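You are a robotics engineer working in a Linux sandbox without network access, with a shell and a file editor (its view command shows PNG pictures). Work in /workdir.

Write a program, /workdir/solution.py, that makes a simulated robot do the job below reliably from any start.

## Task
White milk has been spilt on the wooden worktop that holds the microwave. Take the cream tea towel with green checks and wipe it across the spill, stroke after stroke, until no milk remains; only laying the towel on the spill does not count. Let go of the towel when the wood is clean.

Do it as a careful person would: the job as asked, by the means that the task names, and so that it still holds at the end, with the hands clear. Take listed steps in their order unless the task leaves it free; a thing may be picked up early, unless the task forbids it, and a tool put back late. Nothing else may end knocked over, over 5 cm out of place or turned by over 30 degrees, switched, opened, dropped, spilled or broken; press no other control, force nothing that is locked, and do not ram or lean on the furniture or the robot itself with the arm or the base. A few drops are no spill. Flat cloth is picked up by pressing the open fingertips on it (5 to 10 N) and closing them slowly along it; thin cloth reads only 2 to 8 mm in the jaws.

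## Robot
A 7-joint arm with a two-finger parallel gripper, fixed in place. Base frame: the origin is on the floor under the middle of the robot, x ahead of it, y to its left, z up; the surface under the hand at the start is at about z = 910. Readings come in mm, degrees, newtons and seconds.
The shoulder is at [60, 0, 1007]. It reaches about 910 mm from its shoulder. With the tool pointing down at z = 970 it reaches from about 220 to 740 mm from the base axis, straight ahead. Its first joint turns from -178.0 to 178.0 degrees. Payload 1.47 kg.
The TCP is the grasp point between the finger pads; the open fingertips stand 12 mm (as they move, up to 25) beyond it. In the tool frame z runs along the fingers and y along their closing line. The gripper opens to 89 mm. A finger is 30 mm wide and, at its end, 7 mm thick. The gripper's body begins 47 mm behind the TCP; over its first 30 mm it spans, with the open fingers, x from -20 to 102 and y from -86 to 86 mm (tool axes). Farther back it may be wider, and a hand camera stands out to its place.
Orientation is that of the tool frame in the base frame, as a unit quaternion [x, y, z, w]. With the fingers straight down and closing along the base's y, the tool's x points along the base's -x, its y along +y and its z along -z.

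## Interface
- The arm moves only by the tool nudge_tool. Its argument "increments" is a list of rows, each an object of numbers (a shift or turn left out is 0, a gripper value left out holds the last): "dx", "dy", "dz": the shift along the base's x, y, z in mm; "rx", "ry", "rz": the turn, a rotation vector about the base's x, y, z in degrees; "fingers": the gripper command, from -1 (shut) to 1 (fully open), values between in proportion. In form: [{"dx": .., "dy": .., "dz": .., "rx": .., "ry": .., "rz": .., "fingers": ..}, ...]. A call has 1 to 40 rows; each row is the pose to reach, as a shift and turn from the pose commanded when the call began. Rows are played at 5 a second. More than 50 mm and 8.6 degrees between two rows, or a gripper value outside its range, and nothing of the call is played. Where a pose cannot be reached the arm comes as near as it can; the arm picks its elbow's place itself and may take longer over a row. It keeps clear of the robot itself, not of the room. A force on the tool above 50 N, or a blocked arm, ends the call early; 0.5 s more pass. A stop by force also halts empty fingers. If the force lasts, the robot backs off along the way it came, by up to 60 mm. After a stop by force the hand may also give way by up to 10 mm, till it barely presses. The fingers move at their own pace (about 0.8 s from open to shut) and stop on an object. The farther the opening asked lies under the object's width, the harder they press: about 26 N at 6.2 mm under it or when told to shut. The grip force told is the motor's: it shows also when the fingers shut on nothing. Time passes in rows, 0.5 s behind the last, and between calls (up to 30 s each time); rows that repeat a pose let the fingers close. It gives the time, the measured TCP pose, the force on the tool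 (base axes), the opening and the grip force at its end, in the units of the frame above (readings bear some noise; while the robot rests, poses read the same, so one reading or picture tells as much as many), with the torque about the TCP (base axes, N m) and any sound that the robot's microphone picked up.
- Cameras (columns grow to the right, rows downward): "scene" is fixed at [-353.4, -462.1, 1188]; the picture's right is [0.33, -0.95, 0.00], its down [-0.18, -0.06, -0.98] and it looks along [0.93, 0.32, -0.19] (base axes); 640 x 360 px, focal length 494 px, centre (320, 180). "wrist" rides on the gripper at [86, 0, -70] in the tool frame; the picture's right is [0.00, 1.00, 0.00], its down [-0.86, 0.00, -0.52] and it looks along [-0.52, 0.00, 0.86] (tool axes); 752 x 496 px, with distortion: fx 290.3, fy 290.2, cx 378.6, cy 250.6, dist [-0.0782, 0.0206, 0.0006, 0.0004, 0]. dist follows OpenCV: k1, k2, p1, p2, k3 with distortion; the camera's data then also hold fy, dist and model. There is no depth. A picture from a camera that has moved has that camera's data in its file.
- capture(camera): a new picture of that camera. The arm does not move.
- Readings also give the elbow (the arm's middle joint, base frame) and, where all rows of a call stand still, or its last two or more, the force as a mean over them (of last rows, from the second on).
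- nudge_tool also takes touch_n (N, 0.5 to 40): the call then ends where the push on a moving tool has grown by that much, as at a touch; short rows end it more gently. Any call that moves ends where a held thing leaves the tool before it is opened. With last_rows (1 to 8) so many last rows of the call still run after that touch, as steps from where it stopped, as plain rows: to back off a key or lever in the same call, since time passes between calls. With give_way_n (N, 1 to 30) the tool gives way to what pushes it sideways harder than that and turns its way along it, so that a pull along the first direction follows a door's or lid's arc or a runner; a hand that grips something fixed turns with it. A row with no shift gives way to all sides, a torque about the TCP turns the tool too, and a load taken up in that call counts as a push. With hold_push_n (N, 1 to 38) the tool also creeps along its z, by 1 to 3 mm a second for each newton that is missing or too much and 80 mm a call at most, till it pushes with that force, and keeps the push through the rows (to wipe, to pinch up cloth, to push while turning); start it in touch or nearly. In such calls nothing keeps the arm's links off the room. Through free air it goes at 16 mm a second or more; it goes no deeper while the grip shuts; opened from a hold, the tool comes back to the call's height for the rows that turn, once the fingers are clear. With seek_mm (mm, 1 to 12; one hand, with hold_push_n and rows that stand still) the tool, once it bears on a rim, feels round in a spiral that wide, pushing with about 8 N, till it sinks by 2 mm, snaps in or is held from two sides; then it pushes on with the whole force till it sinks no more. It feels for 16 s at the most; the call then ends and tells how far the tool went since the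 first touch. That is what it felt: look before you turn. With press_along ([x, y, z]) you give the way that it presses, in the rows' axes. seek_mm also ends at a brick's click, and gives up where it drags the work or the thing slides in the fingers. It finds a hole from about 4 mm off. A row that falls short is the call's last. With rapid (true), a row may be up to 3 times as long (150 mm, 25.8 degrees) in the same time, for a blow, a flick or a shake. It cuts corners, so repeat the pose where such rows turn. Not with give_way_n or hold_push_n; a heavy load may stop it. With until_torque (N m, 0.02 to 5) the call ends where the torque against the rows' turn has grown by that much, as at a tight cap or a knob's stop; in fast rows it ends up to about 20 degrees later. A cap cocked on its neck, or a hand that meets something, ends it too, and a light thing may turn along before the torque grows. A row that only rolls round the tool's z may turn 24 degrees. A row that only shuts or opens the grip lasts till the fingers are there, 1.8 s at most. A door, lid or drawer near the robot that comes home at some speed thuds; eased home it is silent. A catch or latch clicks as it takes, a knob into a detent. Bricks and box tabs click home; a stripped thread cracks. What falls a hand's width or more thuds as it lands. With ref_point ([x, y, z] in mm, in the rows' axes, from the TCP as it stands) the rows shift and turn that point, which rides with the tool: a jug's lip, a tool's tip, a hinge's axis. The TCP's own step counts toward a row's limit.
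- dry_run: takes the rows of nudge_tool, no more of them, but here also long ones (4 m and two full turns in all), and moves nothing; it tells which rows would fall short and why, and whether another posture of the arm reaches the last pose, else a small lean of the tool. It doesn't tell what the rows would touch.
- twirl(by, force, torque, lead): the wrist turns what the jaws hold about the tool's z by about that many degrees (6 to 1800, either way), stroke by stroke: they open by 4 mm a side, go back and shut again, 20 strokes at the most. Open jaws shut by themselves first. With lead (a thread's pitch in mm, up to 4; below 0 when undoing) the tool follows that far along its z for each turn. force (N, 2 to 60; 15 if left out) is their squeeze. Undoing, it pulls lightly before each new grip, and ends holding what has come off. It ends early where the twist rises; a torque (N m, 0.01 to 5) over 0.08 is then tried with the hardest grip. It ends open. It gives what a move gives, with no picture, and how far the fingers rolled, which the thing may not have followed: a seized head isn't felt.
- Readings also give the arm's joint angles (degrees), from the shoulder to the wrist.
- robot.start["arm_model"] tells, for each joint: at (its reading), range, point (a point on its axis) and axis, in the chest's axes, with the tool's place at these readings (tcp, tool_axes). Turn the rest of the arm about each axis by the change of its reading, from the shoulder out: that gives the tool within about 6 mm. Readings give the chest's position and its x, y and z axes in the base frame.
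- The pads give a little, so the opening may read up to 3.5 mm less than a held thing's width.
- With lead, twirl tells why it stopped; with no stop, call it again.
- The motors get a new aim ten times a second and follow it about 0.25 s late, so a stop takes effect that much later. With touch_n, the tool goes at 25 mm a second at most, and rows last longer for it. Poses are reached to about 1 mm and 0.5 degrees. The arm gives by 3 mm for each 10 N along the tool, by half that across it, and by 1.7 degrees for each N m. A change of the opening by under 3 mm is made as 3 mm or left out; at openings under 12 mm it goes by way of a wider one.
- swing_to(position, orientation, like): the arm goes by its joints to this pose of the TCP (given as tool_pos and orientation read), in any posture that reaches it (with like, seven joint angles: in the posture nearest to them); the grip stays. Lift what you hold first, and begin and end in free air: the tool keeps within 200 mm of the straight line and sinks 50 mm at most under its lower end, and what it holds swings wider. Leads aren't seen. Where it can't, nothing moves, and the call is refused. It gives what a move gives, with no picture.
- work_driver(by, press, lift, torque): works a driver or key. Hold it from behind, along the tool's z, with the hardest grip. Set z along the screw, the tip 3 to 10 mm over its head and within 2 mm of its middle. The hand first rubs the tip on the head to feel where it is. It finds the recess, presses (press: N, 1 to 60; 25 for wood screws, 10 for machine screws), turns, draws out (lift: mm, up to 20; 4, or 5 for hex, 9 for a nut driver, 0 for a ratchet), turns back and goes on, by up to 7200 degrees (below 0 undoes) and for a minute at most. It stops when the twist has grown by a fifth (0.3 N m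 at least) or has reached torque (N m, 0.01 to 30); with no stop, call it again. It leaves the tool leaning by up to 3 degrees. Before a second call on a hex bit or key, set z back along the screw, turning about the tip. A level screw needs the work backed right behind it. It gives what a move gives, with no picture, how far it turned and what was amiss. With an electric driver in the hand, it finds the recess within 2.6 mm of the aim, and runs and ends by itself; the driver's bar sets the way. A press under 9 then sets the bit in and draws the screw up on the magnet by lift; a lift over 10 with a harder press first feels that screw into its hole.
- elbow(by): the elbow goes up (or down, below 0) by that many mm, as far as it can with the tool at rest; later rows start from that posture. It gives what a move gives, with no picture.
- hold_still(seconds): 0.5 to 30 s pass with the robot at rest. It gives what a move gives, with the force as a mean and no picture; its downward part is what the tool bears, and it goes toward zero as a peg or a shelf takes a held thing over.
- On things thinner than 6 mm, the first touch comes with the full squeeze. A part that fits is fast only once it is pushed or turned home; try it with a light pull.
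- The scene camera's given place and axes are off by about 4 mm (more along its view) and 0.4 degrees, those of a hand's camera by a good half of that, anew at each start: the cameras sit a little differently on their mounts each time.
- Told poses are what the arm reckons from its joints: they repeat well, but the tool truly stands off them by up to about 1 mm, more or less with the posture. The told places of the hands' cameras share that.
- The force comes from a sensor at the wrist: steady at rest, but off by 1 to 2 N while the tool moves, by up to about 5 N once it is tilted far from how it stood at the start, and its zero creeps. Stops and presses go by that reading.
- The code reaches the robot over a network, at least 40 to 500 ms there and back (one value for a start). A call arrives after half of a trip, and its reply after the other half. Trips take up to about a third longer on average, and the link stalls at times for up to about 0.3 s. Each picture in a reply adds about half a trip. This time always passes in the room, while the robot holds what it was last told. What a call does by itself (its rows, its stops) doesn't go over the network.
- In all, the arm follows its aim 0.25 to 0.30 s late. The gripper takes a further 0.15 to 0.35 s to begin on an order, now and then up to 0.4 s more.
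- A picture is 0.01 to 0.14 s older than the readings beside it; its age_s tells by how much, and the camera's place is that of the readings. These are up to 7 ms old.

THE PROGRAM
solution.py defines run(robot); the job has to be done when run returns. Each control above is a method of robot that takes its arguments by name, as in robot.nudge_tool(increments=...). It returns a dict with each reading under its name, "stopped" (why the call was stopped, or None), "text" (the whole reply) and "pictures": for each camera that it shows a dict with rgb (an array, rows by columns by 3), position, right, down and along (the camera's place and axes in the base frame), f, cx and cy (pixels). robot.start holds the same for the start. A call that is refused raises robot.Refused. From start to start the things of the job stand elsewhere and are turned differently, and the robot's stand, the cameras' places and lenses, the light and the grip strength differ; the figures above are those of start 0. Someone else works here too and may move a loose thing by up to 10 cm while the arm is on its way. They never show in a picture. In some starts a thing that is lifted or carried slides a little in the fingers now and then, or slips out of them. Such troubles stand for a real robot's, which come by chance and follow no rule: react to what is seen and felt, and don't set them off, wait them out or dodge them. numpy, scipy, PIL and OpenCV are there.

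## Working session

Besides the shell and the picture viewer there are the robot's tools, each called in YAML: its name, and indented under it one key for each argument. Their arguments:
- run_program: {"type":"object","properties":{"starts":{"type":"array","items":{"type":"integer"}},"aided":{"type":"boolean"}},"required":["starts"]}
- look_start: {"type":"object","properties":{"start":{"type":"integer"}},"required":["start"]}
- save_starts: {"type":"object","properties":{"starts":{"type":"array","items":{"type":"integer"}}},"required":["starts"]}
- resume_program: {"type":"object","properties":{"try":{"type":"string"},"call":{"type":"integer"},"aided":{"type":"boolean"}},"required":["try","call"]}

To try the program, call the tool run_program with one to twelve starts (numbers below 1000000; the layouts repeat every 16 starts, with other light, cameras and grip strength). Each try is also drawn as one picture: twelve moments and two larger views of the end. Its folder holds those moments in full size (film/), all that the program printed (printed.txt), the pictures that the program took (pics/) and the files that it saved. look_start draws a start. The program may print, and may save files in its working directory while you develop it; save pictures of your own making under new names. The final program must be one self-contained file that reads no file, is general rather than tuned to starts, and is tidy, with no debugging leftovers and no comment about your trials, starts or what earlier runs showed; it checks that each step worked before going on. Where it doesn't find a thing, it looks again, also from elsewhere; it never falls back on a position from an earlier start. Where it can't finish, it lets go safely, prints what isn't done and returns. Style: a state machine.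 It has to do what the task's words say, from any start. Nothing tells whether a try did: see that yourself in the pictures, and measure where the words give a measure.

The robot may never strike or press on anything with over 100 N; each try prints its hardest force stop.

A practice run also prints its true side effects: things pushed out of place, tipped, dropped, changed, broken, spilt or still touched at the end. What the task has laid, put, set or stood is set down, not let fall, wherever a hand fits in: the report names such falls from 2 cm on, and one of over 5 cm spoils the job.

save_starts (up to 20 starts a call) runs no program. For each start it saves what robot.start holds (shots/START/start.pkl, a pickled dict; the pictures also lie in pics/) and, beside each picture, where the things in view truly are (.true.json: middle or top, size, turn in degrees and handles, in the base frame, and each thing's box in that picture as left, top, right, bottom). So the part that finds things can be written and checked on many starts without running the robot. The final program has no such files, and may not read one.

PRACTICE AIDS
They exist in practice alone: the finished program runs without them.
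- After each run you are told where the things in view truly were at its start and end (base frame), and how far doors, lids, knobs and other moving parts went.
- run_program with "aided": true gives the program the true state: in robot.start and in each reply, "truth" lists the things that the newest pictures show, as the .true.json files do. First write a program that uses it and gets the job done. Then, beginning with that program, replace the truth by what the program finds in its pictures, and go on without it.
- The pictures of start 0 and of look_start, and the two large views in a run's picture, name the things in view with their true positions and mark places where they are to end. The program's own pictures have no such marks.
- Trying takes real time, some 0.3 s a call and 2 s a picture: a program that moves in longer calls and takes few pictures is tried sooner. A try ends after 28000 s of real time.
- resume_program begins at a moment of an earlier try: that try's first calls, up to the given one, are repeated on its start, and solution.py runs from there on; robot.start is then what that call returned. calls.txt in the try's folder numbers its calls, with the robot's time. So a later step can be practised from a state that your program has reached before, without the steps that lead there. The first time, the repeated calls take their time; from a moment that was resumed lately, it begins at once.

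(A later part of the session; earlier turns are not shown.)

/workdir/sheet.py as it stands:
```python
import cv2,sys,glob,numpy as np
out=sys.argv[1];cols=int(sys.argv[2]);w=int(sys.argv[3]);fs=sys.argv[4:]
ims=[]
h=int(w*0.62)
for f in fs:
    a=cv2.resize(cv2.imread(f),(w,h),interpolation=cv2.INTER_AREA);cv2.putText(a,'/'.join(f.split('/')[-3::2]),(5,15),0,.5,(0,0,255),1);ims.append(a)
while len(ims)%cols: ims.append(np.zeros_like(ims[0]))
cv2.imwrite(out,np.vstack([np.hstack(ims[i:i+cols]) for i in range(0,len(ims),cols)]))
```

run_program:
  starts: [3,8,10,23,31,42,9,19,11,37,55,46]

```text
start 3: the program ran to its end; ended at 84 s after 44 calls; force stops 0; side effects: none; picture: runs/008_start3/film.png
truly, at the start (base frame, mm): tea towel middle [372.0, -420.0, 913.0], its own corners [[200.0, -392.0, 911.0], [206.0, -395.0, 913.0], [206.0, -395.0, 915.0], [208.0, -387.0, 917.0]], 26% lying open
truly, at the end (base frame, mm): tea towel middle [373.0, -417.0, 926.0], its own corners [[329.0, -347.0, 911.0], [330.0, -352.0, 913.0], [316.0, -389.0, 911.0], [312.0, -395.0, 911.0]], 15% lying open; water bottle middle [318.0, -600.0, 1016.0], turned -115.0 degrees
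   0.0 s  FIND_SPILL
milk at [ 621. -226.]
  12.2 s  FIND_TOWEL
towel at [ 362. -416.]
  15.6 s  APPROACH
  19.3 s  GRASP
the jaws read 8.0 mm
  29.2 s  WIPE
  60.7 s  INSPECT
0 mm2 look milky
  67.3 s  PUT_DOWN
  78.6 s  VERIFY
Done: the wood is clean and the towel is let go.

start 8: the program ran to its end; ended at 81 s after 39 calls; force stops 0; side effects: none; picture: runs/008_start8/film.png
truly, at the start (base frame, mm): tea towel middle [337.0, -456.0, 913.0], its own corners [[165.0, -428.0, 911.0], [171.0, -431.0, 913.0], [170.0, -430.0, 915.0], [173.0, -423.0, 917.0]], 26% lying open; lid middle [188.0, -542.0, 1120.0], turned -115.0 degrees; water bottle middle [188.0, -542.0, 1016.0], turned -115.0 degrees
truly, at the end (base frame, mm): tea towel middle [345.0, -449.0, 930.0], its own corners [[350.0, -410.0, 915.0], [306.0, -370.0, 911.0], [315.0, -423.0, 911.0], [292.0, -421.0, 911.0]], 12% lying open; lid middle [188.0, -542.0, 1120.0], turned -115.0 degrees; water bottle middle [188.0, -542.0, 1016.0], turned -115.0 degrees
truly, parts that move: top counter drawer slides from 0 (shut) to 475 (open) mm: 0 at the start, 0 to 0 on the way, 0 at the end; second counter drawer slides from 0 (shut) to 475 (open) mm: 0 at the start, 0 to 0 on the way, 0 at the end; third counter drawer slides from 0 (shut) to 475 (open) mm: 0 at the start, 0 to 0 on the way, 0 at the end
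   0.0 s  FIND_SPILL
milk at [ 587. -260.]
   5.8 s  FIND_TOWEL
towel at [ 328. -450.]
   9.5 s  APPROACH
  14.1 s  GRASP
the jaws read 8.0 mm
  25.0 s  WIPE
  56.6 s  INSPECT
0 mm2 look milky
  63.8 s  PUT_DOWN
  75.1 s  VERIFY
Done: the wood is clean and the towel is let go.

start 10: the program ran to its end; ended at 64 s after 38 calls; force stops 0; side effects: none; picture: runs/008_start10/film.png
truly, at the start (base frame, mm): tea towel middle [301.0, -420.0, 913.0], its own corners [[130.0, -392.0, 911.0], [136.0, -395.0, 913.0], [135.0, -395.0, 915.0], [137.0, -388.0, 917.0]], 26% lying open; lid middle [161.0, -514.0, 1120.0], turned -115.0 degrees; water bottle middle [161.0, -514.0, 1016.0], turned -115.0 degrees; microwave door middle [-32.0, -751.0, 1051.0], turned to 0.0 degrees (shut 0.0, open 100.0)
truly, at the end (base frame, mm): tea towel middle [321.0, -400.0, 928.0], its own corners [[296.0, -321.0, 911.0], [280.0, -323.0, 914.0], [260.0, -326.0, 911.0], [259.0, -327.0, 912.0]], 13% lying open; lid middle [161.0, -514.0, 1120.0], turned -115.0 degrees; water bottle middle [161.0, -514.0, 1016.0], turned -115.0 degrees
truly, parts that move: microwave door turns from 0 (shut) to 100 (open) degrees: 0 at the start, 0 to 0 on the way, 0 at the end
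   0.0 s  FIND_SPILL
milk at [ 550. -222.]
   6.0 s  FIND_TOWEL
towel at [ 294. -413.]
   8.0 s  APPROACH
  10.9 s  GRASP
the jaws read 7.2 mm
  20.7 s  WIPE
  46.3 s  INSPECT
0 mm2 look milky
  50.9 s  PUT_DOWN
  60.5 s  VERIFY
Done: the wood is clean and the towel is let go.

start 23: the program ran to its end; ended at 65 s after 37 calls; force stops 0; side effects: none; picture: runs/008_start23/film.png
truly, at the start (base frame, mm): tea towel middle [301.0, -350.0, 913.0], its own corners [[130.0, -322.0, 911.0], [136.0, -325.0, 913.0], [135.0, -324.0, 915.0], [137.0, -317.0, 917.0]], 26% lying open; lid middle [160.0, -443.0, 1120.0], turned -115.0 degrees; water bottle middle [160.0, -443.0, 1016.0], turned -115.0 degrees; microwave door middle [-32.0, -680.0, 1051.0], turned to 0.0 degrees (shut 0.0, open 100.0); microwave plug middle [508.0, -748.0, 1080.0], turned -135.0 degrees; microwave cord middle [429.0, -765.0, 942.0]
truly, at the end (base frame, mm): tea towel middle [321.0, -338.0, 929.0], its own corners [[296.0, -256.0, 911.0], [277.0, -266.0, 911.0], [266.0, -283.0, 911.0], [264.0, -283.0, 913.0]], 13% lying open; lid middle [160.0, -443.0, 1120.0], turned -115.0 degrees; water bottle middle [160.0, -443.0, 1016.0], turned -115.0 degrees
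truly, parts that move: microwave door turns from 0 (shut) to 100 (open) degrees: 0 at the start, 0 to 0 on the way, 0 at the end; top counter drawer slides from 0 (shut) to 475 (open) mm: 0 at the start, 0 to 0 on the way, 0 at the end; second counter drawer slides from 0 (shut) to 475 (open) mm: 0 at the start, 0 to 0 on the way, 0 at the end; third counter drawer slides from 0 (shut) to 475 (open) mm: 0 at the start, 0 to 0 on the way, 0 at the end
   0.0 s  FIND_SPILL
milk at [ 552. -158.]
   6.2 s  FIND_TOWEL
towel at [ 295. -349.]
   8.2 s  APPROACH
  11.0 s  GRASP
the jaws read 7.1 mm
  19.6 s  WIPE
  46.1 s  INSPECT
0 mm2 look milky
  49.9 s  PUT_DOWN
  60.9 s  VERIFY
Done: the wood is clean and the towel is let go.

start 31: the program ran to its end; ended at 68 s after 38 calls; force stops 0; side effects: none; picture: runs/008_start31/film.png
truly, at the start (base frame, mm): tea towel middle [231.0, -420.0, 913.0], its own corners [[59.0, -392.0, 911.0], [65.0, -395.0, 913.0], [64.0, -395.0, 915.0], [67.0, -388.0, 917.0]], 26% lying open; top counter drawer middle [567.0, -174.0, 778.0], slid to 0.0 (shut 0.0, open 475.0)
truly, at the end (base frame, mm): tea towel middle [245.0, -413.0, 925.0], its own corners [[223.0, -319.0, 911.0], [229.0, -326.0, 912.0], [210.0, -340.0, 911.0], [206.0, -336.0, 912.0]], 14% lying open; lid middle [166.0, -590.0, 1120.0], turned -115.0 degrees; water bottle middle [166.0, -590.0, 1016.0], turned -115.0 degrees
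truly, parts that move: top counter drawer slides from 0 (shut) to 475 (open) mm: 0 at the start, 0 to 0 on the way, 0 at the end; second counter drawer slides from 0 (shut) to 475 (open) mm: 0 at the start, 0 to 0 on the way, 0 at the end
   0.0 s  FIND_SPILL
milk at [ 480. -225.]
   6.5 s  FIND_TOWEL
towel at [ 223. -414.]
   8.6 s  APPROACH
  11.4 s  GRASP
the jaws read 8.4 mm
  21.4 s  WIPE
  48.7 s  INSPECT
0 mm2 look milky
  53.2 s  PUT_DOWN
  63.3 s  VERIFY
Done: the wood is clean and the towel is let go.

start 42: the program ran to its end; ended at 78 s after 39 calls; force stops 0; side effects: none; picture: runs/008_start42/film.png
truly, at the start (base frame, mm): tea towel middle [301.0, -420.0, 913.0], its own corners [[130.0, -392.0, 911.0], [136.0, -395.0, 913.0], [135.0, -395.0, 915.0], [137.0, -388.0, 917.0]], 26% lying open; lid middle [161.0, -514.0, 1120.0], turned -115.0 degrees; water bottle middle [161.0, -514.0, 1016.0], turned -115.0 degrees; microwave door middle [-32.0, -751.0, 1051.0], turned to 0.0 degrees (shut 0.0, open 100.0)
truly, at the end (base frame, mm): tea towel middle [308.0, -407.0, 927.0], its own corners [[297.0, -309.0, 911.0], [283.0, -317.0, 911.0], [268.0, -319.0, 911.0], [259.0, -320.0, 911.0]], 12% lying open; lid middle [161.0, -514.0, 1120.0], turned -115.0 degrees; water bottle middle [161.0, -514.0, 1016.0], turned -115.0 degrees
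truly, parts that move: microwave door turns from 0 (shut) to 100 (open) degrees: 0 at the start, 0 to 0 on the way, 0 at the end; top counter drawer slides from 0 (shut) to 475 (open) mm: 0 at the start, 0 to 0 on the way, 0 at the end
   0.0 s  FIND_SPILL
milk at [ 553. -223.]
   7.8 s  FIND_TOWEL
towel at [ 295. -416.]
  11.0 s  APPROACH
  15.1 s  GRASP
the jaws read 8.0 mm
  25.4 s  WIPE
  55.0 s  INSPECT
0 mm2 look milky
  60.5 s  PUT_DOWN
  72.0 s  VERIFY
Done: the wood is clean and the towel is let go.

start 9: the program ran to its end; ended at 77 s after 37 calls; force stops 0; side effects: none; picture: runs/008_start9/film.png
truly, at the start (base frame, mm): tea towel middle [301.0, -491.0, 913.0], its own corners [[130.0, -463.0, 911.0], [136.0, -466.0, 913.0], [135.0, -466.0, 915.0], [137.0, -458.0, 917.0]], 26% lying open; lid middle [242.0, -666.0, 1120.0], turned -115.0 degrees; water bottle middle [242.0, -666.0, 1016.0], turned -115.0 degrees
truly, at the end (base frame, mm): tea towel middle [307.0, -485.0, 926.0], its own corners [[300.0, -398.0, 911.0], [298.0, -403.0, 912.0], [275.0, -423.0, 911.0], [273.0, -432.0, 912.0]], 13% lying open; water bottle middle [242.0, -666.0, 1016.0], turned -115.0 degrees
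   0.0 s  FIND_SPILL
milk at [ 552. -297.]
   5.3 s  FIND_TOWEL
towel at [ 293. -487.]
   8.6 s  APPROACH
  12.3 s  GRASP
the jaws read 8.1 mm
  23.4 s  WIPE
  55.2 s  INSPECT
0 mm2 look milky
  60.2 s  PUT_DOWN
  71.2 s  VERIFY
Done: the wood is clean and the towel is let go.

start 19: the program ran to its end; ended at 66 s after 38 calls; force stops 0; side effects: none; picture: runs/008_start19/film.png
truly, at the start (base frame, mm): tea towel middle [372.0, -420.0, 913.0], its own corners [[200.0, -392.0, 911.0], [206.0, -395.0, 913.0], [206.0, -395.0, 915.0], [208.0, -387.0, 917.0]], 26% lying open
truly, at the end (base frame, mm): tea towel middle [385.0, -407.0, 928.0], its own corners [[379.0, -320.0, 911.0], [357.0, -317.0, 911.0], [323.0, -362.0, 911.0], [233.0, -387.0, 911.0]], 15% lying open; lid middle [318.0, -600.0, 1120.0], turned -115.0 degrees; water bottle middle [318.0, -600.0, 1016.0], turned -115.0 degrees
   0.0 s  FIND_SPILL
milk at [ 620. -224.]
   6.9 s  FIND_TOWEL
towel at [ 366. -414.]
   8.9 s  APPROACH
  11.7 s  GRASP
the jaws read 8.1 mm
  21.0 s  WIPE
  48.5 s  INSPECT
0 mm2 look milky
  52.8 s  PUT_DOWN
  62.1 s  VERIFY
Done: the wood is clean and the towel is let go.

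start 11: the program ran to its end; ended at 68 s after 39 calls; force stops 0; side effects: none; picture: runs/008_start11/film.png
truly, at the start (base frame, mm): tea towel middle [301.0, -420.0, 913.0], its own corners [[130.0, -392.0, 911.0], [135.0, -395.0, 913.0], [135.0, -395.0, 915.0], [137.0, -388.0, 917.0]], 26% lying open; lid middle [243.0, -676.0, 1120.0], turned -115.0 degrees; water bottle middle [243.0, -676.0, 1016.0], turned -115.0 degrees
truly, at the end (base frame, mm): tea towel middle [303.0, -413.0, 927.0], its own corners [[297.0, -358.0, 911.0], [261.0, -374.0, 911.0], [257.0, -376.0, 912.0], [251.0, -368.0, 911.0]], 14% lying open; lid middle [243.0, -676.0, 1120.0], turned -115.0 degrees
   0.0 s  FIND_SPILL
milk at [ 550. -225.]
   5.9 s  FIND_TOWEL
towel at [ 291. -416.]
   8.4 s  APPROACH
  11.4 s  GRASP
the jaws read 7.5 mm
  21.9 s  WIPE
  48.5 s  INSPECT
0 mm2 look milky
  53.8 s  PUT_DOWN
  63.8 s  VERIFY
Done: the wood is clean and the towel is let go.

start 37: the program ran to its end; ended at 64 s after 37 calls; force stops 0; side effects: none; picture: runs/008_start37/film.png
truly, at the start (base frame, mm): tea towel middle [301.0, -350.0, 913.0], its own corners [[130.0, -322.0, 911.0], [136.0, -325.0, 913.0], [135.0, -324.0, 915.0], [137.0, -317.0, 917.0]], 26% lying open; lid middle [334.0, -616.0, 1120.0], turned -115.0 degrees; water bottle middle [334.0, -616.0, 1016.0], turned -115.0 degrees; microwave door middle [-32.0, -680.0, 1051.0], turned to 0.0 degrees (shut 0.0, open 100.0)
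truly, at the end (base frame, mm): tea towel middle [296.0, -343.0, 926.0], its own corners [[282.0, -256.0, 911.0], [256.0, -265.0, 911.0], [258.0, -268.0, 911.0], [173.0, -331.0, 911.0]], 14% lying open; lid middle [334.0, -616.0, 1120.0], turned -115.0 degrees
truly, parts that move: microwave door turns from 0 (shut) to 100 (open) degrees: 0 at the start, 0 to 0 on the way, 0 at the end
   0.0 s  FIND_SPILL
milk at [ 547. -153.]
   6.0 s  FIND_TOWEL
towel at [ 289. -344.]
   8.0 s  APPROACH
  10.8 s  GRASP
the jaws read 8.1 mm
  20.8 s  WIPE
  46.9 s  INSPECT
0 mm2 look milky
  50.6 s  PUT_DOWN
  60.2 s  VERIFY
Done: the wood is clean and the towel is let go.

start 55: the program ran to its end; ended at 72 s after 39 calls; force stops 0; side effects: none; picture: runs/008_start55/film.png
truly, at the start (base frame, mm): tea towel middle [301.0, -350.0, 913.0], its own corners [[130.0, -322.0, 911.0], [135.0, -325.0, 913.0], [135.0, -324.0, 915.0], [137.0, -317.0, 917.0]], 26% lying open; lid middle [160.0, -443.0, 1120.0], turned -115.0 degrees; water bottle middle [160.0, -443.0, 1016.0], turned -115.0 degrees; microwave plug middle [508.0, -748.0, 1080.0], turned -135.0 degrees; microwave cord middle [428.0, -765.0, 942.0]; microwave door middle [-32.0, -680.0, 1051.0], turned to 0.0 degrees (shut 0.0, open 100.0)
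truly, at the end (base frame, mm): tea towel middle [313.0, -340.0, 926.0], its own corners [[282.0, -266.0, 911.0], [281.0, -269.0, 911.0], [278.0, -271.0, 912.0], [274.0, -267.0, 911.0]], 13% lying open; lid middle [160.0, -443.0, 1120.0], turned -115.0 degrees; water bottle middle [160.0, -443.0, 1016.0], turned -115.0 degrees
truly, parts that move: microwave door turns from 0 (shut) to 100 (open) degrees: 0 at the start, 0 to 0 on the way, 0 at the end
   0.0 s  FIND_SPILL
milk at [ 550. -156.]
   6.9 s  FIND_TOWEL
towel at [ 292. -345.]
   9.5 s  APPROACH
  13.0 s  GRASP
the jaws read 8.8 mm
  23.0 s  WIPE
  50.9 s  INSPECT
0 mm2 look milky
  56.8 s  PUT_DOWN
  67.4 s  VERIFY
Done: the wood is clean and the towel is let go.

start 46: the program ran to its end; ended at 118 s after 58 calls; force stops 0; side effects: none; picture: runs/008_start46/film.png
truly, at the start (base frame, mm): tea towel middle [266.0, -385.0, 913.0], its own corners [[94.0, -357.0, 911.0], [100.0, -360.0, 913.0], [100.0, -360.0, 915.0], [102.0, -352.0, 917.0]], 26% lying open; lid middle [135.0, -488.0, 1120.0], turned -115.0 degrees; water bottle middle [135.0, -488.0, 1016.0], turned -115.0 degrees
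truly, at the end (base frame, mm): tea towel middle [279.0, -370.0, 930.0], its own corners [[269.0, -307.0, 911.0], [225.0, -323.0, 914.0], [212.0, -344.0, 911.0], [208.0, -337.0, 911.0]], 10% lying open; lid middle [135.0, -488.0, 1120.0], turned -115.0 degrees; water bottle middle [135.0, -488.0, 1016.0], turned -115.0 degrees
   0.0 s  FIND_SPILL
milk at [ 518. -185.]
   6.7 s  FIND_TOWEL
towel at [ 261. -377.]
   9.5 s  APPROACH
  13.3 s  GRASP
the jaws read 8.1 mm
  22.9 s  WIPE
  52.8 s  INSPECT
813 mm2 look milky
  64.8 s  WIPE
  95.0 s  INSPECT
0 mm2 look milky
 101.0 s  PUT_DOWN
 112.4 s  VERIFY
Done: the wood is clean and the towel is let go.
```

```bash
cd /workdir && cp solution.py solution_v8.py && cat solution.py && ls runs && ls runs/008_start46 runs/008_start46/pics
```

```text
"""Wipe spilt milk off a wooden worktop with the green-checked tea towel.

The job is a state machine (class Job). Pictures are redrawn as maps of the
worktop's plane, on which wood, towel and milk are told apart by colour.
Lengths are in mm, angles in degrees and forces in N, all in the base frame.
"""
from collections import Counter
from dataclasses import dataclass
from enum import Enum, auto

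import cv2
import numpy as np
from scipy import ndimage
from scipy.spatial.transform import Rotation

# Heights of the TCP.
WORKTOP_Z = 910.0
TRAVEL_Z = WORKTOP_Z + 280      # clear of what stands on the worktop
VIEW_Z = WORKTOP_Z + 175        # for a close look at the wood
HOVER_Z = WORKTOP_Z + 70        # from here the hand goes down by touch
LOWEST_Z = WORKTOP_Z - 10

# The arm and its hand.
SHOULDER = np.array([60.0, 0.0, 1007.0])
ARM_LENGTH = 632.0              # shoulder to wrist, the elbow still bent
WRIST_ABOVE, WRIST_BEHIND = 247.0, 76.0
HAND_BACK, HAND_FRONT, HAND_SIDE = 60.0, 105.0, 86.0
FINGERTIPS = np.array([[0.0, -45.0, 12.0], [0.0, 45.0, 12.0]])
OPEN, SHUT = 1.0, -1.0
CLOTH_WIDTH = 1.5               # shut jaws that read less are empty

# The maps.
MAP_RANGE = 850.0               # nothing farther from the base matters
STRIPE_GREEN = 0.03             # least greenness of the towel's stripes
OVEREXPOSED, GAMMA = 247, 2.2

# The work.
TOUCH_N, PINCH_N, WIPE_N = 4.0, 7.0, 6.0
FREE_STEP, WIPE_STEP, CARRY_STEP, TOUCH_STEP, TURN_STEP = 40.0, 32.0, 22.0, 4.0, 7.5
LANES = (0.6, -0.6, 0.0, 0.6, -0.6, 0.0)    # in half widths of the spill
OVERRUN = 85.0                  # a stroke ends this far beyond the milk
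SMEAR = 70.0                    # strokes may push milk this far out of the spill
STAND_OFF = 160.0               # from the milk's edge to the lifted towel
SAFE_GAP = 60.0                 # wanted between the hand and other things
MAX_GRASPS, MAX_ROUNDS = 8, 5


class Failure(Exception):
    """A step that cannot be made to work."""


def unit(vector):
    return vector / max(np.linalg.norm(vector), 1e-9)


def turned(vector, degrees):
    c, s = np.cos(np.radians(degrees)), np.sin(np.radians(degrees))
    return np.array([c * vector[0] - s * vector[1], s * vector[0] + c * vector[1]])


# ------------------------------------------------------------------ seeing

def project(picture, points):
    """Columns and rows of base-frame points; -1 for those far out of view."""
    rays = points - np.asarray(picture["position"])
    depth = np.maximum(rays @ picture["along"], 1e-3)
    x, y = rays @ picture["right"] / depth, rays @ picture["down"] / depth
    r2 = x * x + y * y
    k1, k2, p1, p2, k3 = picture.get("dist", np.zeros(5))
    gain = 1 + r2 * (k1 + r2 * (k2 + r2 * k3))
    xd = x * gain + 2 * p1 * x * y + p2 * (r2 + 2 * x * x)
    yd = y * gain + 2 * p2 * x * y + p1 * (r2 + 2 * y * y)
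    col = picture["f"] * xd + picture["cx"]
    row = picture.get("fy", picture["f"]) * yd + picture["cy"]
    return [np.where(r2 < 4, a, -1).astype(np.float32) for a in (col, row)]


def parts(mask):
    """The ten largest connected parts of a mask, the largest first."""
    labels, _ = ndimage.label(mask)
    sizes = np.bincount(labels.ravel())[1:]
    return [labels == i + 1 for i in np.argsort(-sizes)[:10]]


@dataclass
class Patch:
    """Something flat on the worktop; whole if all of its outline was in view."""
    points: np.ndarray
    whole: bool
    warmth: float

    @property
    def centre(self):
        return self.points.mean(axis=0)

    def span(self, direction):
        """How far it reaches from its centre, against and along a direction."""
        along = (self.points - self.centre) @ direction
        return along.min(), along.max()

    def distance(self, point):
        return np.linalg.norm(self.points - point, axis=1).min()


class TopView:
    """A picture redrawn as a square map of the worktop's plane."""

    def __init__(self, picture, centre=(0.0, 0.0), half=MAP_RANGE + 20, cell=3.0):
        self.cell = cell
        self.corner = np.asarray(centre) - half
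        axis = np.arange(0.0, 2 * half, cell)
        self.xy = self.corner + np.stack(np.meshgrid(axis, axis, indexing="ij"), axis=-1)
        col, row = project(picture, np.dstack([self.xy, np.full(self.xy.shape[:2], WORKTOP_Z)]))

        def redraw(layer):
            return cv2.remap(layer.astype(np.float32), col, row, cv2.INTER_LINEAR)

        rgb = cv2.GaussianBlur(np.asarray(picture["rgb"], np.float32), (0, 0), 0.8) + 1
        light = rgb.mean(axis=2)
        lit = light > 0.45 * np.median(light)
        warmth = (rgb[..., 0] - rgb[..., 2]) / (rgb[..., 0] + rgb[..., 2])
        grey_level, wood_level = self._two_levels(warmth[lit])
        split = (grey_level + wood_level) / 2

        self.contrast = wood_level - grey_level
        self.seen = redraw(~self._own_hand(picture, lit)) > 0.99
        self.seen &= np.linalg.norm(self.xy, axis=2) < MAP_RANGE
        self.rgb, self.light, self.warmth = redraw(rgb), redraw(light), redraw(warmth)
        self.green = redraw(self._greenness(rgb, lit & (warmth <= split))) * self.seen
        bright = self.seen & (redraw(lit) > 0.5)
        self.wood = bright & (self.warmth > split)
        self.pale = bright & ~self.wood
        self.towel_mask = self._checked_cloth()

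    @staticmethod
    def _two_levels(warmth):
        """Typical warmth of grey things and of wood, whatever the colour cast."""
        values = np.clip(warmth[::7], -0.15, 0.45)
        low, high = np.percentile(values, [5, 90])
        for _ in range(6):
            split = (low + high) / 2
            low, high = np.median(values[values <= split]), np.median(values[values >= split])
        return low, high

    @staticmethod
    def _greenness(rgb, grey):
        """How much greener than the grey things; zero where blue, dark or overexposed."""
        red, green, blue = np.moveaxis(np.log(rgb + 20), 2, 0)
        over_red, over_blue = (green - c - np.median((green - c)[grey]) for c in (red, blue))
        usable = (over_blue > -0.04) & (rgb[..., 1] > 45) & (rgb[..., 0] < OVEREXPOSED)
        return (0.7 * over_red + 0.3 * over_blue) * usable

    @staticmethod
    def _own_hand(picture, lit):
        """The dark fingers and the gripper's body at the foot of a wrist picture."""
        hand = np.zeros(lit.shape, bool)
        if picture["camera"] == "wrist":
            fingers, body = int(0.58 * len(lit)), int(0.88 * len(lit))
            hand[fingers:] = ~lit[fingers:]
            hand[body:] = True
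        return ndimage.binary_dilation(hand, iterations=4)

    def distance(self, mask):
        """Each cell's distance from a mask."""
        return cv2.distanceTransform((~mask).astype(np.uint8), cv2.DIST_L2, 5).clip(0, 1e4) * self.cell

    def grow(self, mask, by):
        return self.distance(mask) <= by

    def shrink(self, mask, by):
        return ~self.grow(~mask, by)

    def area(self, mask):
        return mask.sum() * self.cell ** 2

    def cells(self, points):
        """Index of the cells under these points."""
        index = np.rint((points - self.corner) / self.cell).astype(int)
        return tuple(np.moveaxis(np.clip(index, 0, len(self.xy) - 1), -1, 0))

    def mask_of(self, patch):
        mask = np.zeros_like(self.seen)
        mask[self.cells(patch.points)] = True
        return mask

    def _patch(self, mask):
        rim = self.grow(mask, 12) & ~mask
        return Patch(self.xy[mask], self.seen[rim].mean() > 0.93, np.median(self.warmth[mask]))

    def _checked_cloth(self):
        """The largest pale area that is crossed by green stripes and borders on wood."""
        stripes = (self.green > STRIPE_GREEN) & ~self.wood
        checked = ndimage.binary_fill_holes(self.shrink(self.grow(stripes, 27), 27))
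        for part in parts(self.grow(self.shrink(checked, 9), 9)):
            cloth = part | (self.grow(part, 25) & self.pale)
            rim = self.grow(cloth, 15) & ~cloth
            if (self.area(part) > 2500 and self.area(part & (self.green > 2 * STRIPE_GREEN)) > 100
                    and self.wood[part].mean() < 0.4 and self.wood[rim].mean() > 0.15):
                return parts(cloth)[0]
        return np.zeros_like(self.seen)

    def towel(self):
        return self._patch(self.towel_mask) if self.towel_mask.any() else None

    def puddle(self):
        """The largest even, pale area with wood all round. Unlike glare, it has a sharp edge."""
        cloth = self.grow(self.towel_mask, 9)
        for part in parts(self.grow(self.shrink(self.pale & ~cloth, 6), 6)):
            core = self.shrink(part, 6)
            inside = self.shrink(part, 3) & ~self.shrink(part, 12)
            rim = self.grow(part, 12) & ~self.grow(part, 3) & ~cloth
            outside = rim & self.seen
            if not (600 < self.area(part) < 40000 and core.any() and outside.sum() > 0.6 * rim.sum()):
                continue
            step = np.median(self.warmth[outside]) - np.median(self.warmth[inside])
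            dim, usual, bright = np.percentile(self.light[core], [10, 50, 90])
            if (self.wood[outside].mean() > 0.85 and step > 0.7 * self.contrast
                    and bright - dim < 0.15 * usual and usual > 1.03 * np.median(self.light[outside])):
                return self._patch(part)
        return None

    def clearance(self, spill):
        """Each cell's distance from all that is not wood, towel or milk."""
        flat = self.wood | self.grow(self.towel_mask | self.mask_of(spill), 15)
        return self.distance(self.shrink(self.seen & ~flat, 6)) - 6


class MilkCheck:
    """A close look at where the spill was: what is in view, and what is still milky."""

    def __init__(self, picture, spill, earlier=None):
        half = np.abs(spill.points - spill.centre).max() + SMEAR + 30
        view = self.view = TopView(picture, spill.centre, half, cell=1.0)
        self.bare = view.seen & ~view.grow(view.towel_mask, 25)
        from_spill = view.distance(view.mask_of(spill))
        self.in_view = self.bare[from_spill < 15].mean() > 0.98
        self.milk = self.bare & (from_spill < SMEAR)
        if self.milk.any():
            self.milk &= self._milky(view, self.bare, spill.warmth)
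        if earlier:     # seen from elsewhere, glare has moved but milk has not
            self.milk &= view.grow(earlier.milk | ~earlier.bare, 5)

    @staticmethod
    def _milky(view, bare, milk_warmth):
        """Milk hides the wood's colour, whereas glare only adds white light to it."""
        wood_warmth = np.percentile(view.warmth[bare], 60)
        paleness = (wood_warmth - view.warmth) / max(wood_warmth - milk_warmth, 0.05)
        red, blue = view.rgb[..., 0], view.rgb[..., 2]
        colour = (red / (1 + milk_warmth)) ** GAMMA - (blue / (1 - milk_warmth)) ** GAMMA
        hidden = colour < 0.6 * np.median(colour[bare])
        return hidden & (paleness > np.where(red > OVEREXPOSED, 0.75, 0.4))

    @property
    def area(self):
        return self.view.area(self.milk)

    @property
    def centre(self):
        return self.view.xy[self.milk].mean(axis=0)

    @property
    def clean(self):
        return self.area < 4


# ------------------------------------------------------------------ moving

def within_reach(point, z):
    """The nearest place that the tool reaches at this height, pointing down."""
    limit = WRIST_BEHIND + np.sqrt(ARM_LENGTH ** 2 - (z + WRIST_ABOVE - SHOULDER[2]) ** 2)
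    out = point - SHOULDER[:2]
    return SHOULDER[:2] + unit(out) * np.clip(np.linalg.norm(out), 220.0, limit)


class Arm:
    """Moves with the tool pointing down. Its heading is the way the camera stands out."""

    def __init__(self, robot):
        self.robot = robot
        self.reading = robot.start

    @property
    def position(self):
        return np.array(self.reading["tool_pos"], float)

    @property
    def xy(self):
        return self.position[:2]

    @property
    def rotation(self):
        return Rotation.from_quat(self.reading["orientation"])

    @property
    def is_open(self):
        return self.reading["gripper_width"] > 75

    @property
    def holds_cloth(self):
        return CLOTH_WIDTH < self.reading["gripper_width"] < 45

    def picture(self, camera):
        return dict(self.robot.capture(camera=camera)["pictures"][camera], camera=camera)

    def _play(self, rows, **options):
        self.reading = self.robot.nudge_tool(increments=rows, **options)
        return not self.reading["stopped"]

    def _turn_to(self, heading):
        """Rotation vector to a heading, the way round that the last joint allows."""
        now = self.rotation.apply([1, 0, 0])
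        turn = np.degrees(np.arctan2(heading[1], heading[0]) - np.arctan2(now[1], now[0]))
        wrist = self.reading["joint angles"][6]
        return np.array([0.0, 0.0, wrist + (turn - wrist + 180) % 360 - 180])

    def _line(self, target, turn, step):
        change = np.concatenate([target - self.position, turn])
        count = int(max(np.linalg.norm(change[:3]) / step, np.linalg.norm(turn) / TURN_STEP)) + 1
        names = ("dx", "dy", "dz", "rx", "ry", "rz")
        return [dict(zip(names, (change * i / count).tolist())) for i in range(1, min(count, 40) + 1)]

    def move(self, xy, z, heading=None, step=FREE_STEP):
        """Go in a straight line; tells whether the tool got there."""
        target = np.append(within_reach(xy, z), z)
        for _ in range(4):
            turn = np.zeros(3) if heading is None else self._turn_to(heading)
            if np.linalg.norm(target - self.position) < 5 and np.linalg.norm(turn) < 3:
                return True
            if not self._play(self._line(target, turn, step)):
                return False
        return np.linalg.norm(target - self.position) < 15

    def go(self, xy, z, heading=None):
        """A move through free air, which has to succeed."""
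        if not self.move(xy, z, heading):
            raise Failure(f"the arm did not get through ({self.reading['stopped'] or 'out of reach'})")

    def rise(self):
        if self.position[2] < TRAVEL_Z - 5:
            self.go(self.xy, TRAVEL_Z)

    def travel(self, xy, z, heading):
        """Up, across and down."""
        self.rise()
        self.go(xy, TRAVEL_Z, heading)
        self.go(xy, z)

    def touch_down(self):
        """Sink till the tool bears on something; tells whether it does."""
        rows = self._line(np.append(self.xy, LOWEST_Z), np.zeros(3), TOUCH_STEP)
        return not self._play(rows, touch_n=TOUCH_N)

    def pinch(self):
        """Close slowly while pressing the fingertips on the cloth."""
        closing = [{"fingers": value} for value in np.linspace(OPEN, SHUT, 8)[1:].tolist()]
        self._play([{}, {}] + closing + [{}], hold_push_n=PINCH_N)

    def open(self):
        self._play([{"fingers": OPEN}, {}])

    def rub(self, xy):
        """Slide to a place while pressing down; tells whether the cloth came along."""
        z = self.position[2]
        rows = self._line(np.append(within_reach(xy, z), z), np.zeros(3), WIPE_STEP)
        return self._play(rows, hold_push_n=WIPE_N) and self.holds_cloth

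    def behind_fingertips(self, picture):
        """The places on the worktop's plane that the open fingertips hide in a picture."""
        eye = np.asarray(picture["position"])
        rays = self.position + self.rotation.apply(FINGERTIPS) - eye
        return [(eye + ray * (WORKTOP_Z - eye[2]) / ray[2])[:2] for ray in rays]


# ----------------------------------------------------------------- the job

class State(Enum):
    FIND_SPILL = auto()
    FIND_TOWEL = auto()
    APPROACH = auto()
    GRASP = auto()
    WIPE = auto()
    INSPECT = auto()
    PUT_DOWN = auto()
    VERIFY = auto()
    REGRIP = auto()
    DONE = auto()


class Job:
    """Each state is the method of that name; it checks its step and returns the next state."""

    def __init__(self, robot):
        self.arm = Arm(robot)
        self.start_way = unit(self.arm.xy - SHOULDER[:2])
        self.visits = Counter()
        self.spill = self.spill_view = None
        self.towel = self.towel_view = None
        self.along = None       # way of the strokes, from the towel to the spill
        self.across = None      # the hand's heading: the jaws close along the strokes
        self.home = None        # where the towel was taken up
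        self.strokes = []       # ends of the strokes still to be made
        self.rounds = 0
        self.clean = False

    def run(self):
        state = State.FIND_SPILL
        try:
            while state is not State.DONE:
                print(f"{self.arm.reading['clock']:6.1f} s  {state.name}")
                self.visits[state] += 1
                state = getattr(self, state.name.lower())()
            print("Done: the wood is clean and the towel is let go.")
        except (Failure, self.arm.robot.Refused) as trouble:
            self.give_up(trouble)

    # -- states

    def find_spill(self):
        """Find the milk. A thing that lies flat shows at the same place from elsewhere."""
        for view in self.search():
            hint = view.puddle()
            for shift in (-140, 140, 0):
                if hint is None:
                    break
                out = unit(hint.centre - SHOULDER[:2])
                self.arm.travel(hint.centre - 40 * out + shift * turned(out, 90), TRAVEL_Z, out)
                above = TopView(self.arm.picture("wrist"))
                puddle = above.puddle()
                if puddle and puddle.whole and puddle.distance(hint.centre) < 15:
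                    self.spill, self.spill_view = puddle, above
                    print(f"milk at {puddle.centre.round()}")
                    return State.FIND_TOWEL
                hint = puddle or hint
        raise Failure("no spill was found")

    def find_towel(self):
        """Find the towel and bring the hand over its middle."""
        if self.visits[State.FIND_TOWEL] > MAX_GRASPS:
            raise Failure("the towel could not be kept in the hand")
        for view in self.search():
            towel = view.towel()
            for _ in range(4):
                if towel is None:
                    break
                if self.home is None:
                    self.choose_stroke_way(towel.centre)
                aim = towel.centre
                self.arm.travel(aim + 20 * self.across, TRAVEL_Z, self.across)
                above = TopView(self.arm.picture("wrist"))
                towel = above.towel()
                if towel is not None and np.linalg.norm(towel.centre - aim) < 25:
                    self.towel, self.towel_view = towel, above
                    print(f"towel at {towel.centre.round()}")
                    return State.APPROACH
        raise Failure("the towel was not found")

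    def approach(self):
        """Come down over the towel, and make sure that it still lies there."""
        spot = self.grasp_spot()
        self.arm.travel(spot, HOVER_Z, self.across)
        view = TopView(self.arm.picture("wrist"))
        expected = view.mask_of(self.towel) & view.seen
        overlap = (expected & view.towel_mask).sum() / max((expected | view.towel_mask).sum(), 1)
        if overlap < 0.55:
            print("the towel is not where it was seen")
            return State.FIND_TOWEL
        return State.GRASP

    def grasp(self):
        if not self.arm.touch_down():
            raise Failure("no worktop was felt under the towel")
        self.arm.pinch()
        print(f"the jaws read {self.arm.reading['gripper_width']} mm")
        if not self.arm.holds_cloth:
            return State.REGRIP
        if self.home is None:
            self.home = self.arm.xy
            self.plan_round(self.spill.centre)
        return State.WIPE

    def wipe(self):
        while self.strokes:
            if not self.arm.rub(self.strokes[0]):
                return State.REGRIP
            self.strokes.pop(0)
        return State.INSPECT

    def inspect(self):
        """Draw the towel aside and raise it till the camera sees the wiped wood."""
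        aside = self.spill.centre + (self.spill.span(self.along)[0] - STAND_OFF) * self.along - 20 * self.across
        if not self.arm.rub(aside):
            return State.REGRIP
        check = None
        for z in (VIEW_Z, VIEW_Z + 60):
            if not (self.arm.move(aside, z, step=CARRY_STEP) and self.arm.holds_cloth):
                return State.REGRIP
            check = MilkCheck(self.arm.picture("wrist"), self.spill, check)
            if check.in_view and check.clean:
                break
        print(f"{check.area:.0f} mm2 look milky")
        if check.clean or self.rounds >= MAX_ROUNDS - 2:
            return State.PUT_DOWN
        self.plan_round(check.centre)
        return State.WIPE if self.lay_towel(aside + 90 * self.along) else State.REGRIP

    def put_down(self):
        self.lay_towel(self.home)
        self.let_go()
        return State.VERIFY

    def verify(self):
        """With the hand empty, look at the wood from close by."""
        check = None
        for shift in (-120, 120, 0):
            self.arm.travel(self.spill.centre + shift * self.along, VIEW_Z + 30, self.across)
            check = MilkCheck(self.arm.picture("wrist"), self.spill, check)
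            if check.in_view and check.clean:
                self.clean = True
                self.arm.rise()
                return State.DONE
        print("part of the wood is hidden" if check.clean else f"{check.area:.0f} mm2 of milk remain")
        if self.rounds >= MAX_ROUNDS:
            raise Failure("wiping did not take up all of the milk")
        self.plan_round(self.spill.centre if check.clean else check.centre)
        return State.FIND_TOWEL

    def regrip(self):
        print(f"the hold on the towel is lost ({self.arm.reading['stopped'] or 'the jaws are empty'})")
        self.let_go()
        return State.FIND_TOWEL if self.strokes or self.home is None else State.VERIFY

    # -- steps that the states share

    def search(self):
        """Views of the worktop: from where the hand is, then from an arc round the robot."""
        self.arm.rise()
        yield TopView(self.arm.picture("wrist"))
        yield TopView(self.arm.picture("scene"))
        for swing in (0, -35, -70, 35, 70):
            out = turned(self.start_way, swing)
            self.arm.travel(SHOULDER[:2] + 380 * out, TRAVEL_Z + 60, out)
            yield TopView(self.arm.picture("wrist"))
            yield TopView(self.arm.picture("scene"))

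    def choose_stroke_way(self, towel_centre):
        self.along = unit(self.spill.centre - towel_centre)
        self.across = turned(self.along, 90)
        if self.across @ (towel_centre - SHOULDER[:2]) < 0:
            self.across = -self.across

    def grasp_spot(self):
        """The place nearest the towel's middle that leaves the hand room."""
        view = self.towel_view
        depth = view.distance(~view.towel_mask)
        spots = view.xy[depth >= min(60.0, 0.8 * depth.max())]
        outline = np.array([HAND_SIDE * self.along, -HAND_SIDE * self.along,
                            HAND_FRONT * self.across, -HAND_BACK * self.across])
        gap = view.clearance(self.spill)[view.cells(spots[:, None] + outline)].min(axis=1)
        off_centre = np.linalg.norm(spots - self.towel.centre, axis=1)
        return spots[np.argmax(np.minimum(gap, SAFE_GAP) - 0.5 * off_centre)]

    def plan_round(self, middle):
        """Strokes to and fro over the whole spill, in lanes on either side of a point."""
        view, centre = self.spill_view, self.spill.centre
        room = view.clearance(self.spill)
        near, far = self.spill.span(self.along)
        left, right = self.spill.span(self.across)

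        def stroke_end(lane, edge):
            for overrun in np.linspace(OVERRUN, 0, 9):
                end = centre + lane * self.across + (edge + np.sign(edge) * overrun) * self.along
                if room[view.cells(end)] > HAND_FRONT:
                    break
            return end

        self.strokes = []
        for share in LANES:
            lane = np.clip((middle - centre) @ self.across + share * (right - left) / 2, left, right)
            self.strokes += [stroke_end(lane, far), stroke_end(lane, near)]
        self.rounds += 1

    def lay_towel(self, xy):
        """Lower the hanging towel on a slant, so that it lies down behind the hand."""
        return (self.arm.move(xy, HOVER_Z, step=CARRY_STEP) and self.arm.touch_down()
                and self.arm.holds_cloth)

    def let_go(self):
        """Open, rise, and see that the towel has not come along on a finger."""
        spot = self.arm.xy
        for _ in range(3):
            self.arm.move(self.arm.xy, self.arm.position[2] + 7)
            self.arm.open()
            self.arm.rise()
            picture = self.arm.picture("wrist")
            towel = TopView(picture).towel()
            clings = towel is not None and min(map(towel.distance, self.arm.behind_fingertips(picture))) < 40
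            if self.arm.is_open and not clings:
                return
            self.arm.move(spot, HOVER_Z - 25, step=CARRY_STEP)
            self.arm.move(spot + 70 * self.along, HOVER_Z, step=CARRY_STEP)
        raise Failure("the towel does not come off the fingers")

    def give_up(self, trouble):
        """Set down what is held, clear the worktop and tell what is left undone."""
        left = "the hand may not be clear" if self.clean else "the milk is not known to be wiped up"
        print(f"Not done: {left}, because {trouble}.")
        try:
            if self.arm.holds_cloth:
                self.arm.move(self.arm.xy, min(self.arm.position[2], HOVER_Z), step=CARRY_STEP)
            self.arm.open()
            self.arm.rise()
        except (Failure, self.arm.robot.Refused) as more:
            print(f"The hand could not be drawn back: {more}.")


def run(robot):
    Job(robot).run()
002_start0
003_start0
004_start0
004_start14
004_start7
004_start8
005_start1
005_start10
005_start11
005_start13
005_start15
005_start2
005_start3
005_start4
005_start5
005_start6
005_start8
005_start9
008_start10
008_start11
008_start19
008_start23
008_start3
008_start31
008_start37
008_start42
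008_start46
008_start55
008_start8
008_start9
runs/008_start46:
calls.txt
film
film.png
pics
printed.txt
solution.py

runs/008_start46/pics:
000_scene.json
000_scene.png
000_wrist.json
000_wrist.png
002_wrist.json
002_wrist.png
005_wrist.json
005_wrist.png
006_wrist.json
006_wrist.png
008_wrist.json
008_wrist.png
012_wrist.json
012_wrist.png
035_wrist.json
035_wrist.png
037_wrist.json
037_wrist.png
061_wrist.json
061_wrist.png
063_wrist.json
063_wrist.png
071_wrist.json
071_wrist.png
075_wrist.json
075_wrist.png
```

```bash
cd /workdir && cat runs/008_start46/printed.txt && python3 sheet.py v/a.png 3 620 runs/008_start46/pics/{005,035,037,061,063,075}_wrist.png; python3 sheet.py v/b.png 3 620 $(for d in runs/008_start*; do ls $d/pics/*_wrist.png | tail -1; done); ls -d runs/008_start*
```

```text
   0.0 s  FIND_SPILL
milk at [ 518. -185.]
   6.7 s  FIND_TOWEL
towel at [ 261. -377.]
   9.5 s  APPROACH
  13.3 s  GRASP
the jaws read 8.1 mm
  22.9 s  WIPE
  52.8 s  INSPECT
813 mm2 look milky
  64.8 s  WIPE
  95.0 s  INSPECT
0 mm2 look milky
 101.0 s  PUT_DOWN
 112.4 s  VERIFY
Done: the wood is clean and the towel is let go.
runs/008_start10
runs/008_start11
runs/008_start19
runs/008_start23
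runs/008_start3
runs/008_start31
runs/008_start37
runs/008_start42
runs/008_start46
runs/008_start55
runs/008_start8
runs/008_start9
```

View /workdir/v/a.png

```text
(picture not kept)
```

View /workdir/v/b.png

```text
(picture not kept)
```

```bash
cd /workdir && cat test_milk.py && cat geo.py && cat ed.py && cat exp_base.py | head -60; cat runs/008_start46/calls.txt | head -80
```

```text
import solution as S,numpy as np,glob,cv2,sys
from geo import load
def W(f): return dict(load(f),camera='wrist')
def draw(ch,txt):
    v=ch.view;w=np.percentile(v.warmth[v.seen],60)
    o=np.dstack([(255*(1-v.warmth/w)*.8+50).clip(0,255)*v.seen]*3);o[ch.milk]=[0,0,255]
    o=cv2.resize(np.ascontiguousarray(np.rot90(o)).astype('u1'),(360,360));cv2.putText(o,txt+' %d %s'%(ch.area,ch.in_view),(3,12),0,.4,(0,255,255));return o
if __name__=='__main__':
    rows=[]
    for s in [0,7,8,14]:
        fs=sorted(glob.glob(f'runs/004_start{s}/pics/*wrist.png'))
        sp=S.TopView(W(fs[1])).puddle()
        rows.append(np.vstack([draw(S.MilkCheck(W(f),sp),f'{s} {f[-13:-10]}') for f in fs[-3:]]))
    cv2.imwrite('v/s.png',np.hstack(rows))
import cv2,numpy as np,pickle,json
def project(p,P):
    d=np.asarray(P,float)-np.asarray(p['position'])
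    z=d@np.asarray(p['along']);zz=np.maximum(z,1e-3)
    x=d@np.asarray(p['right'])/zz;y=d@np.asarray(p['down'])/zz
    r2=x*x+y*y
    ok=(z>1)&(r2<4)
    if 'dist' in p:
        k1,k2,p1,p2,k3=p['dist'];g=1+k1*r2+k2*r2**2+k3*r2**3
        x,y=x*g+2*p1*x*y+p2*(r2+2*x*x),y*g+p1*(r2+2*y*y)+2*p2*x*y
    return np.where(ok,p['f']*x+p['cx'],-1),np.where(ok,p.get('fy',p['f'])*y+p['cy'],-1)
def ortho(p,z=910,res=2,x0=-100,x1=1100,y0=-900,y1=300):
    X,Y=np.meshgrid(np.arange(x0,x1,res),np.arange(y1,y0,-res))
    u,v=project(p,np.dstack([X,Y,np.full(X.shape,z)]))
    return cv2.remap(np.ascontiguousarray(p['rgb'][...,::-1]),u.astype('f'),v.astype('f'),cv2.INTER_LINEAR)
def load(path):
    p=json.load(open(path[:-4]+'.json'));p['rgb']=cv2.imread(path)[...,::-1].copy()
    for k in ['position','right','down','along']:p[k]=np.array(p[k])
    return p
class Ed:
    def __enter__(s): s.s=open('solution.py').read(); return s
    def __exit__(s,t,*a):
        if t is None: open('solution.py','w').write(s.s)
    def rep(s,a,b):
        assert s.s.count(a)==1,a
        s.s=s.s.replace(a,b)
    def between(s,a,b,new):
        i=s.s.index(a);j=s.s.index(b,i);s.s=s.s[:i]+new+s.s[j:]
import numpy as np, time
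from scipy.spatial.transform import Rotation as R
class A:
    def __init__(s,robot):
        s.r=robot; s.last=robot.start; s.t=time.time()
    @property
    def pos(s): return np.array(s.last['tool_pos'])
    def call(s,rows,tag='',**k):
        s.last=s.r.nudge_tool(increments=rows,**k)
        l=s.last
        print(tag,'t',l['clock'],l['tool_pos'],l['orientation'],'F',l['contact_force'],'T',l['torque'],'w',l['gripper_width'],l['grasp_force'],'stop',l['stopped'],list(l.get('pictures',{})),l['joint angles'],'real %.0f'%(time.time()-s.t))
        return l
    def move(s,p,yaw=None,step=35,tag='move',fingers=None,**k):
        d=np.array(p,float)-s.pos
        rv=np.zeros(3)
        if yaw is not None:
            rv=(R.from_euler('z',yaw,degrees=True)*R.from_quat([0,1,0,0])*R.from_quat(s.last['orientation']).inv()).as_rotvec(degrees=True)
        n=int(max(1,np.ceil(np.linalg.norm(d)/step),np.ceil(np.linalg.norm(rv)/7)))
        rows=[dict(zip(['dx','dy','dz','rx','ry','rz'],map(float,np.r_[d,rv]*i/n))) for i in range(1,n+1)]
        if fingers is not None: rows[0]['fingers']=fingers
        return s.call(rows,tag,**k)
    def look(s,*c):
        for x in c or ('scene','wrist'):
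            r=s.r.capture(camera=x)
        return r
1 1.1 s nudge_tool
2 1.4 s capture
3 6.7 s nudge_tool
4 6.9 s capture
5 7.5 s capture
6 9.5 s nudge_tool
7 9.8 s capture
8 11.2 s nudge_tool
9 13.3 s nudge_tool
10 13.5 s capture
11 17.9 s nudge_tool
12 22.9 s nudge_tool
13 26.8 s nudge_tool
14 29.4 s nudge_tool
15 32.0 s nudge_tool
16 34.2 s nudge_tool
17 36.4 s nudge_tool
18 38.7 s nudge_tool
19 40.9 s nudge_tool
20 43.5 s nudge_tool
21 46.1 s nudge_tool
22 48.4 s nudge_tool
23 50.6 s nudge_tool
24 52.8 s nudge_tool
25 54.6 s nudge_tool
26 56.9 s nudge_tool
27 57.1 s capture
28 58.7 s nudge_tool
29 59.0 s capture
30 61.9 s nudge_tool
31 64.8 s nudge_tool
32 67.6 s nudge_tool
33 70.4 s nudge_tool
34 73.2 s nudge_tool
35 75.5 s nudge_tool
36 77.7 s nudge_tool
37 80.1 s nudge_tool
38 82.5 s nudge_tool
39 85.3 s nudge_tool
40 88.2 s nudge_tool
41 90.4 s nudge_tool
42 92.6 s nudge_tool
43 95.0 s nudge_tool
44 96.8 s nudge_tool
45 99.1 s nudge_tool
46 99.4 s capture
47 101.0 s nudge_tool
48 101.2 s capture
49 104.0 s nudge_tool
50 106.9 s nudge_tool
51 108.0 s nudge_tool
52 110.2 s nudge_tool
53 112.4 s nudge_tool
54 112.7 s capture
55 114.9 s nudge_tool
56 116.1 s nudge_tool
57 116.4 s capture
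58 117.8 s nudge_tool
```

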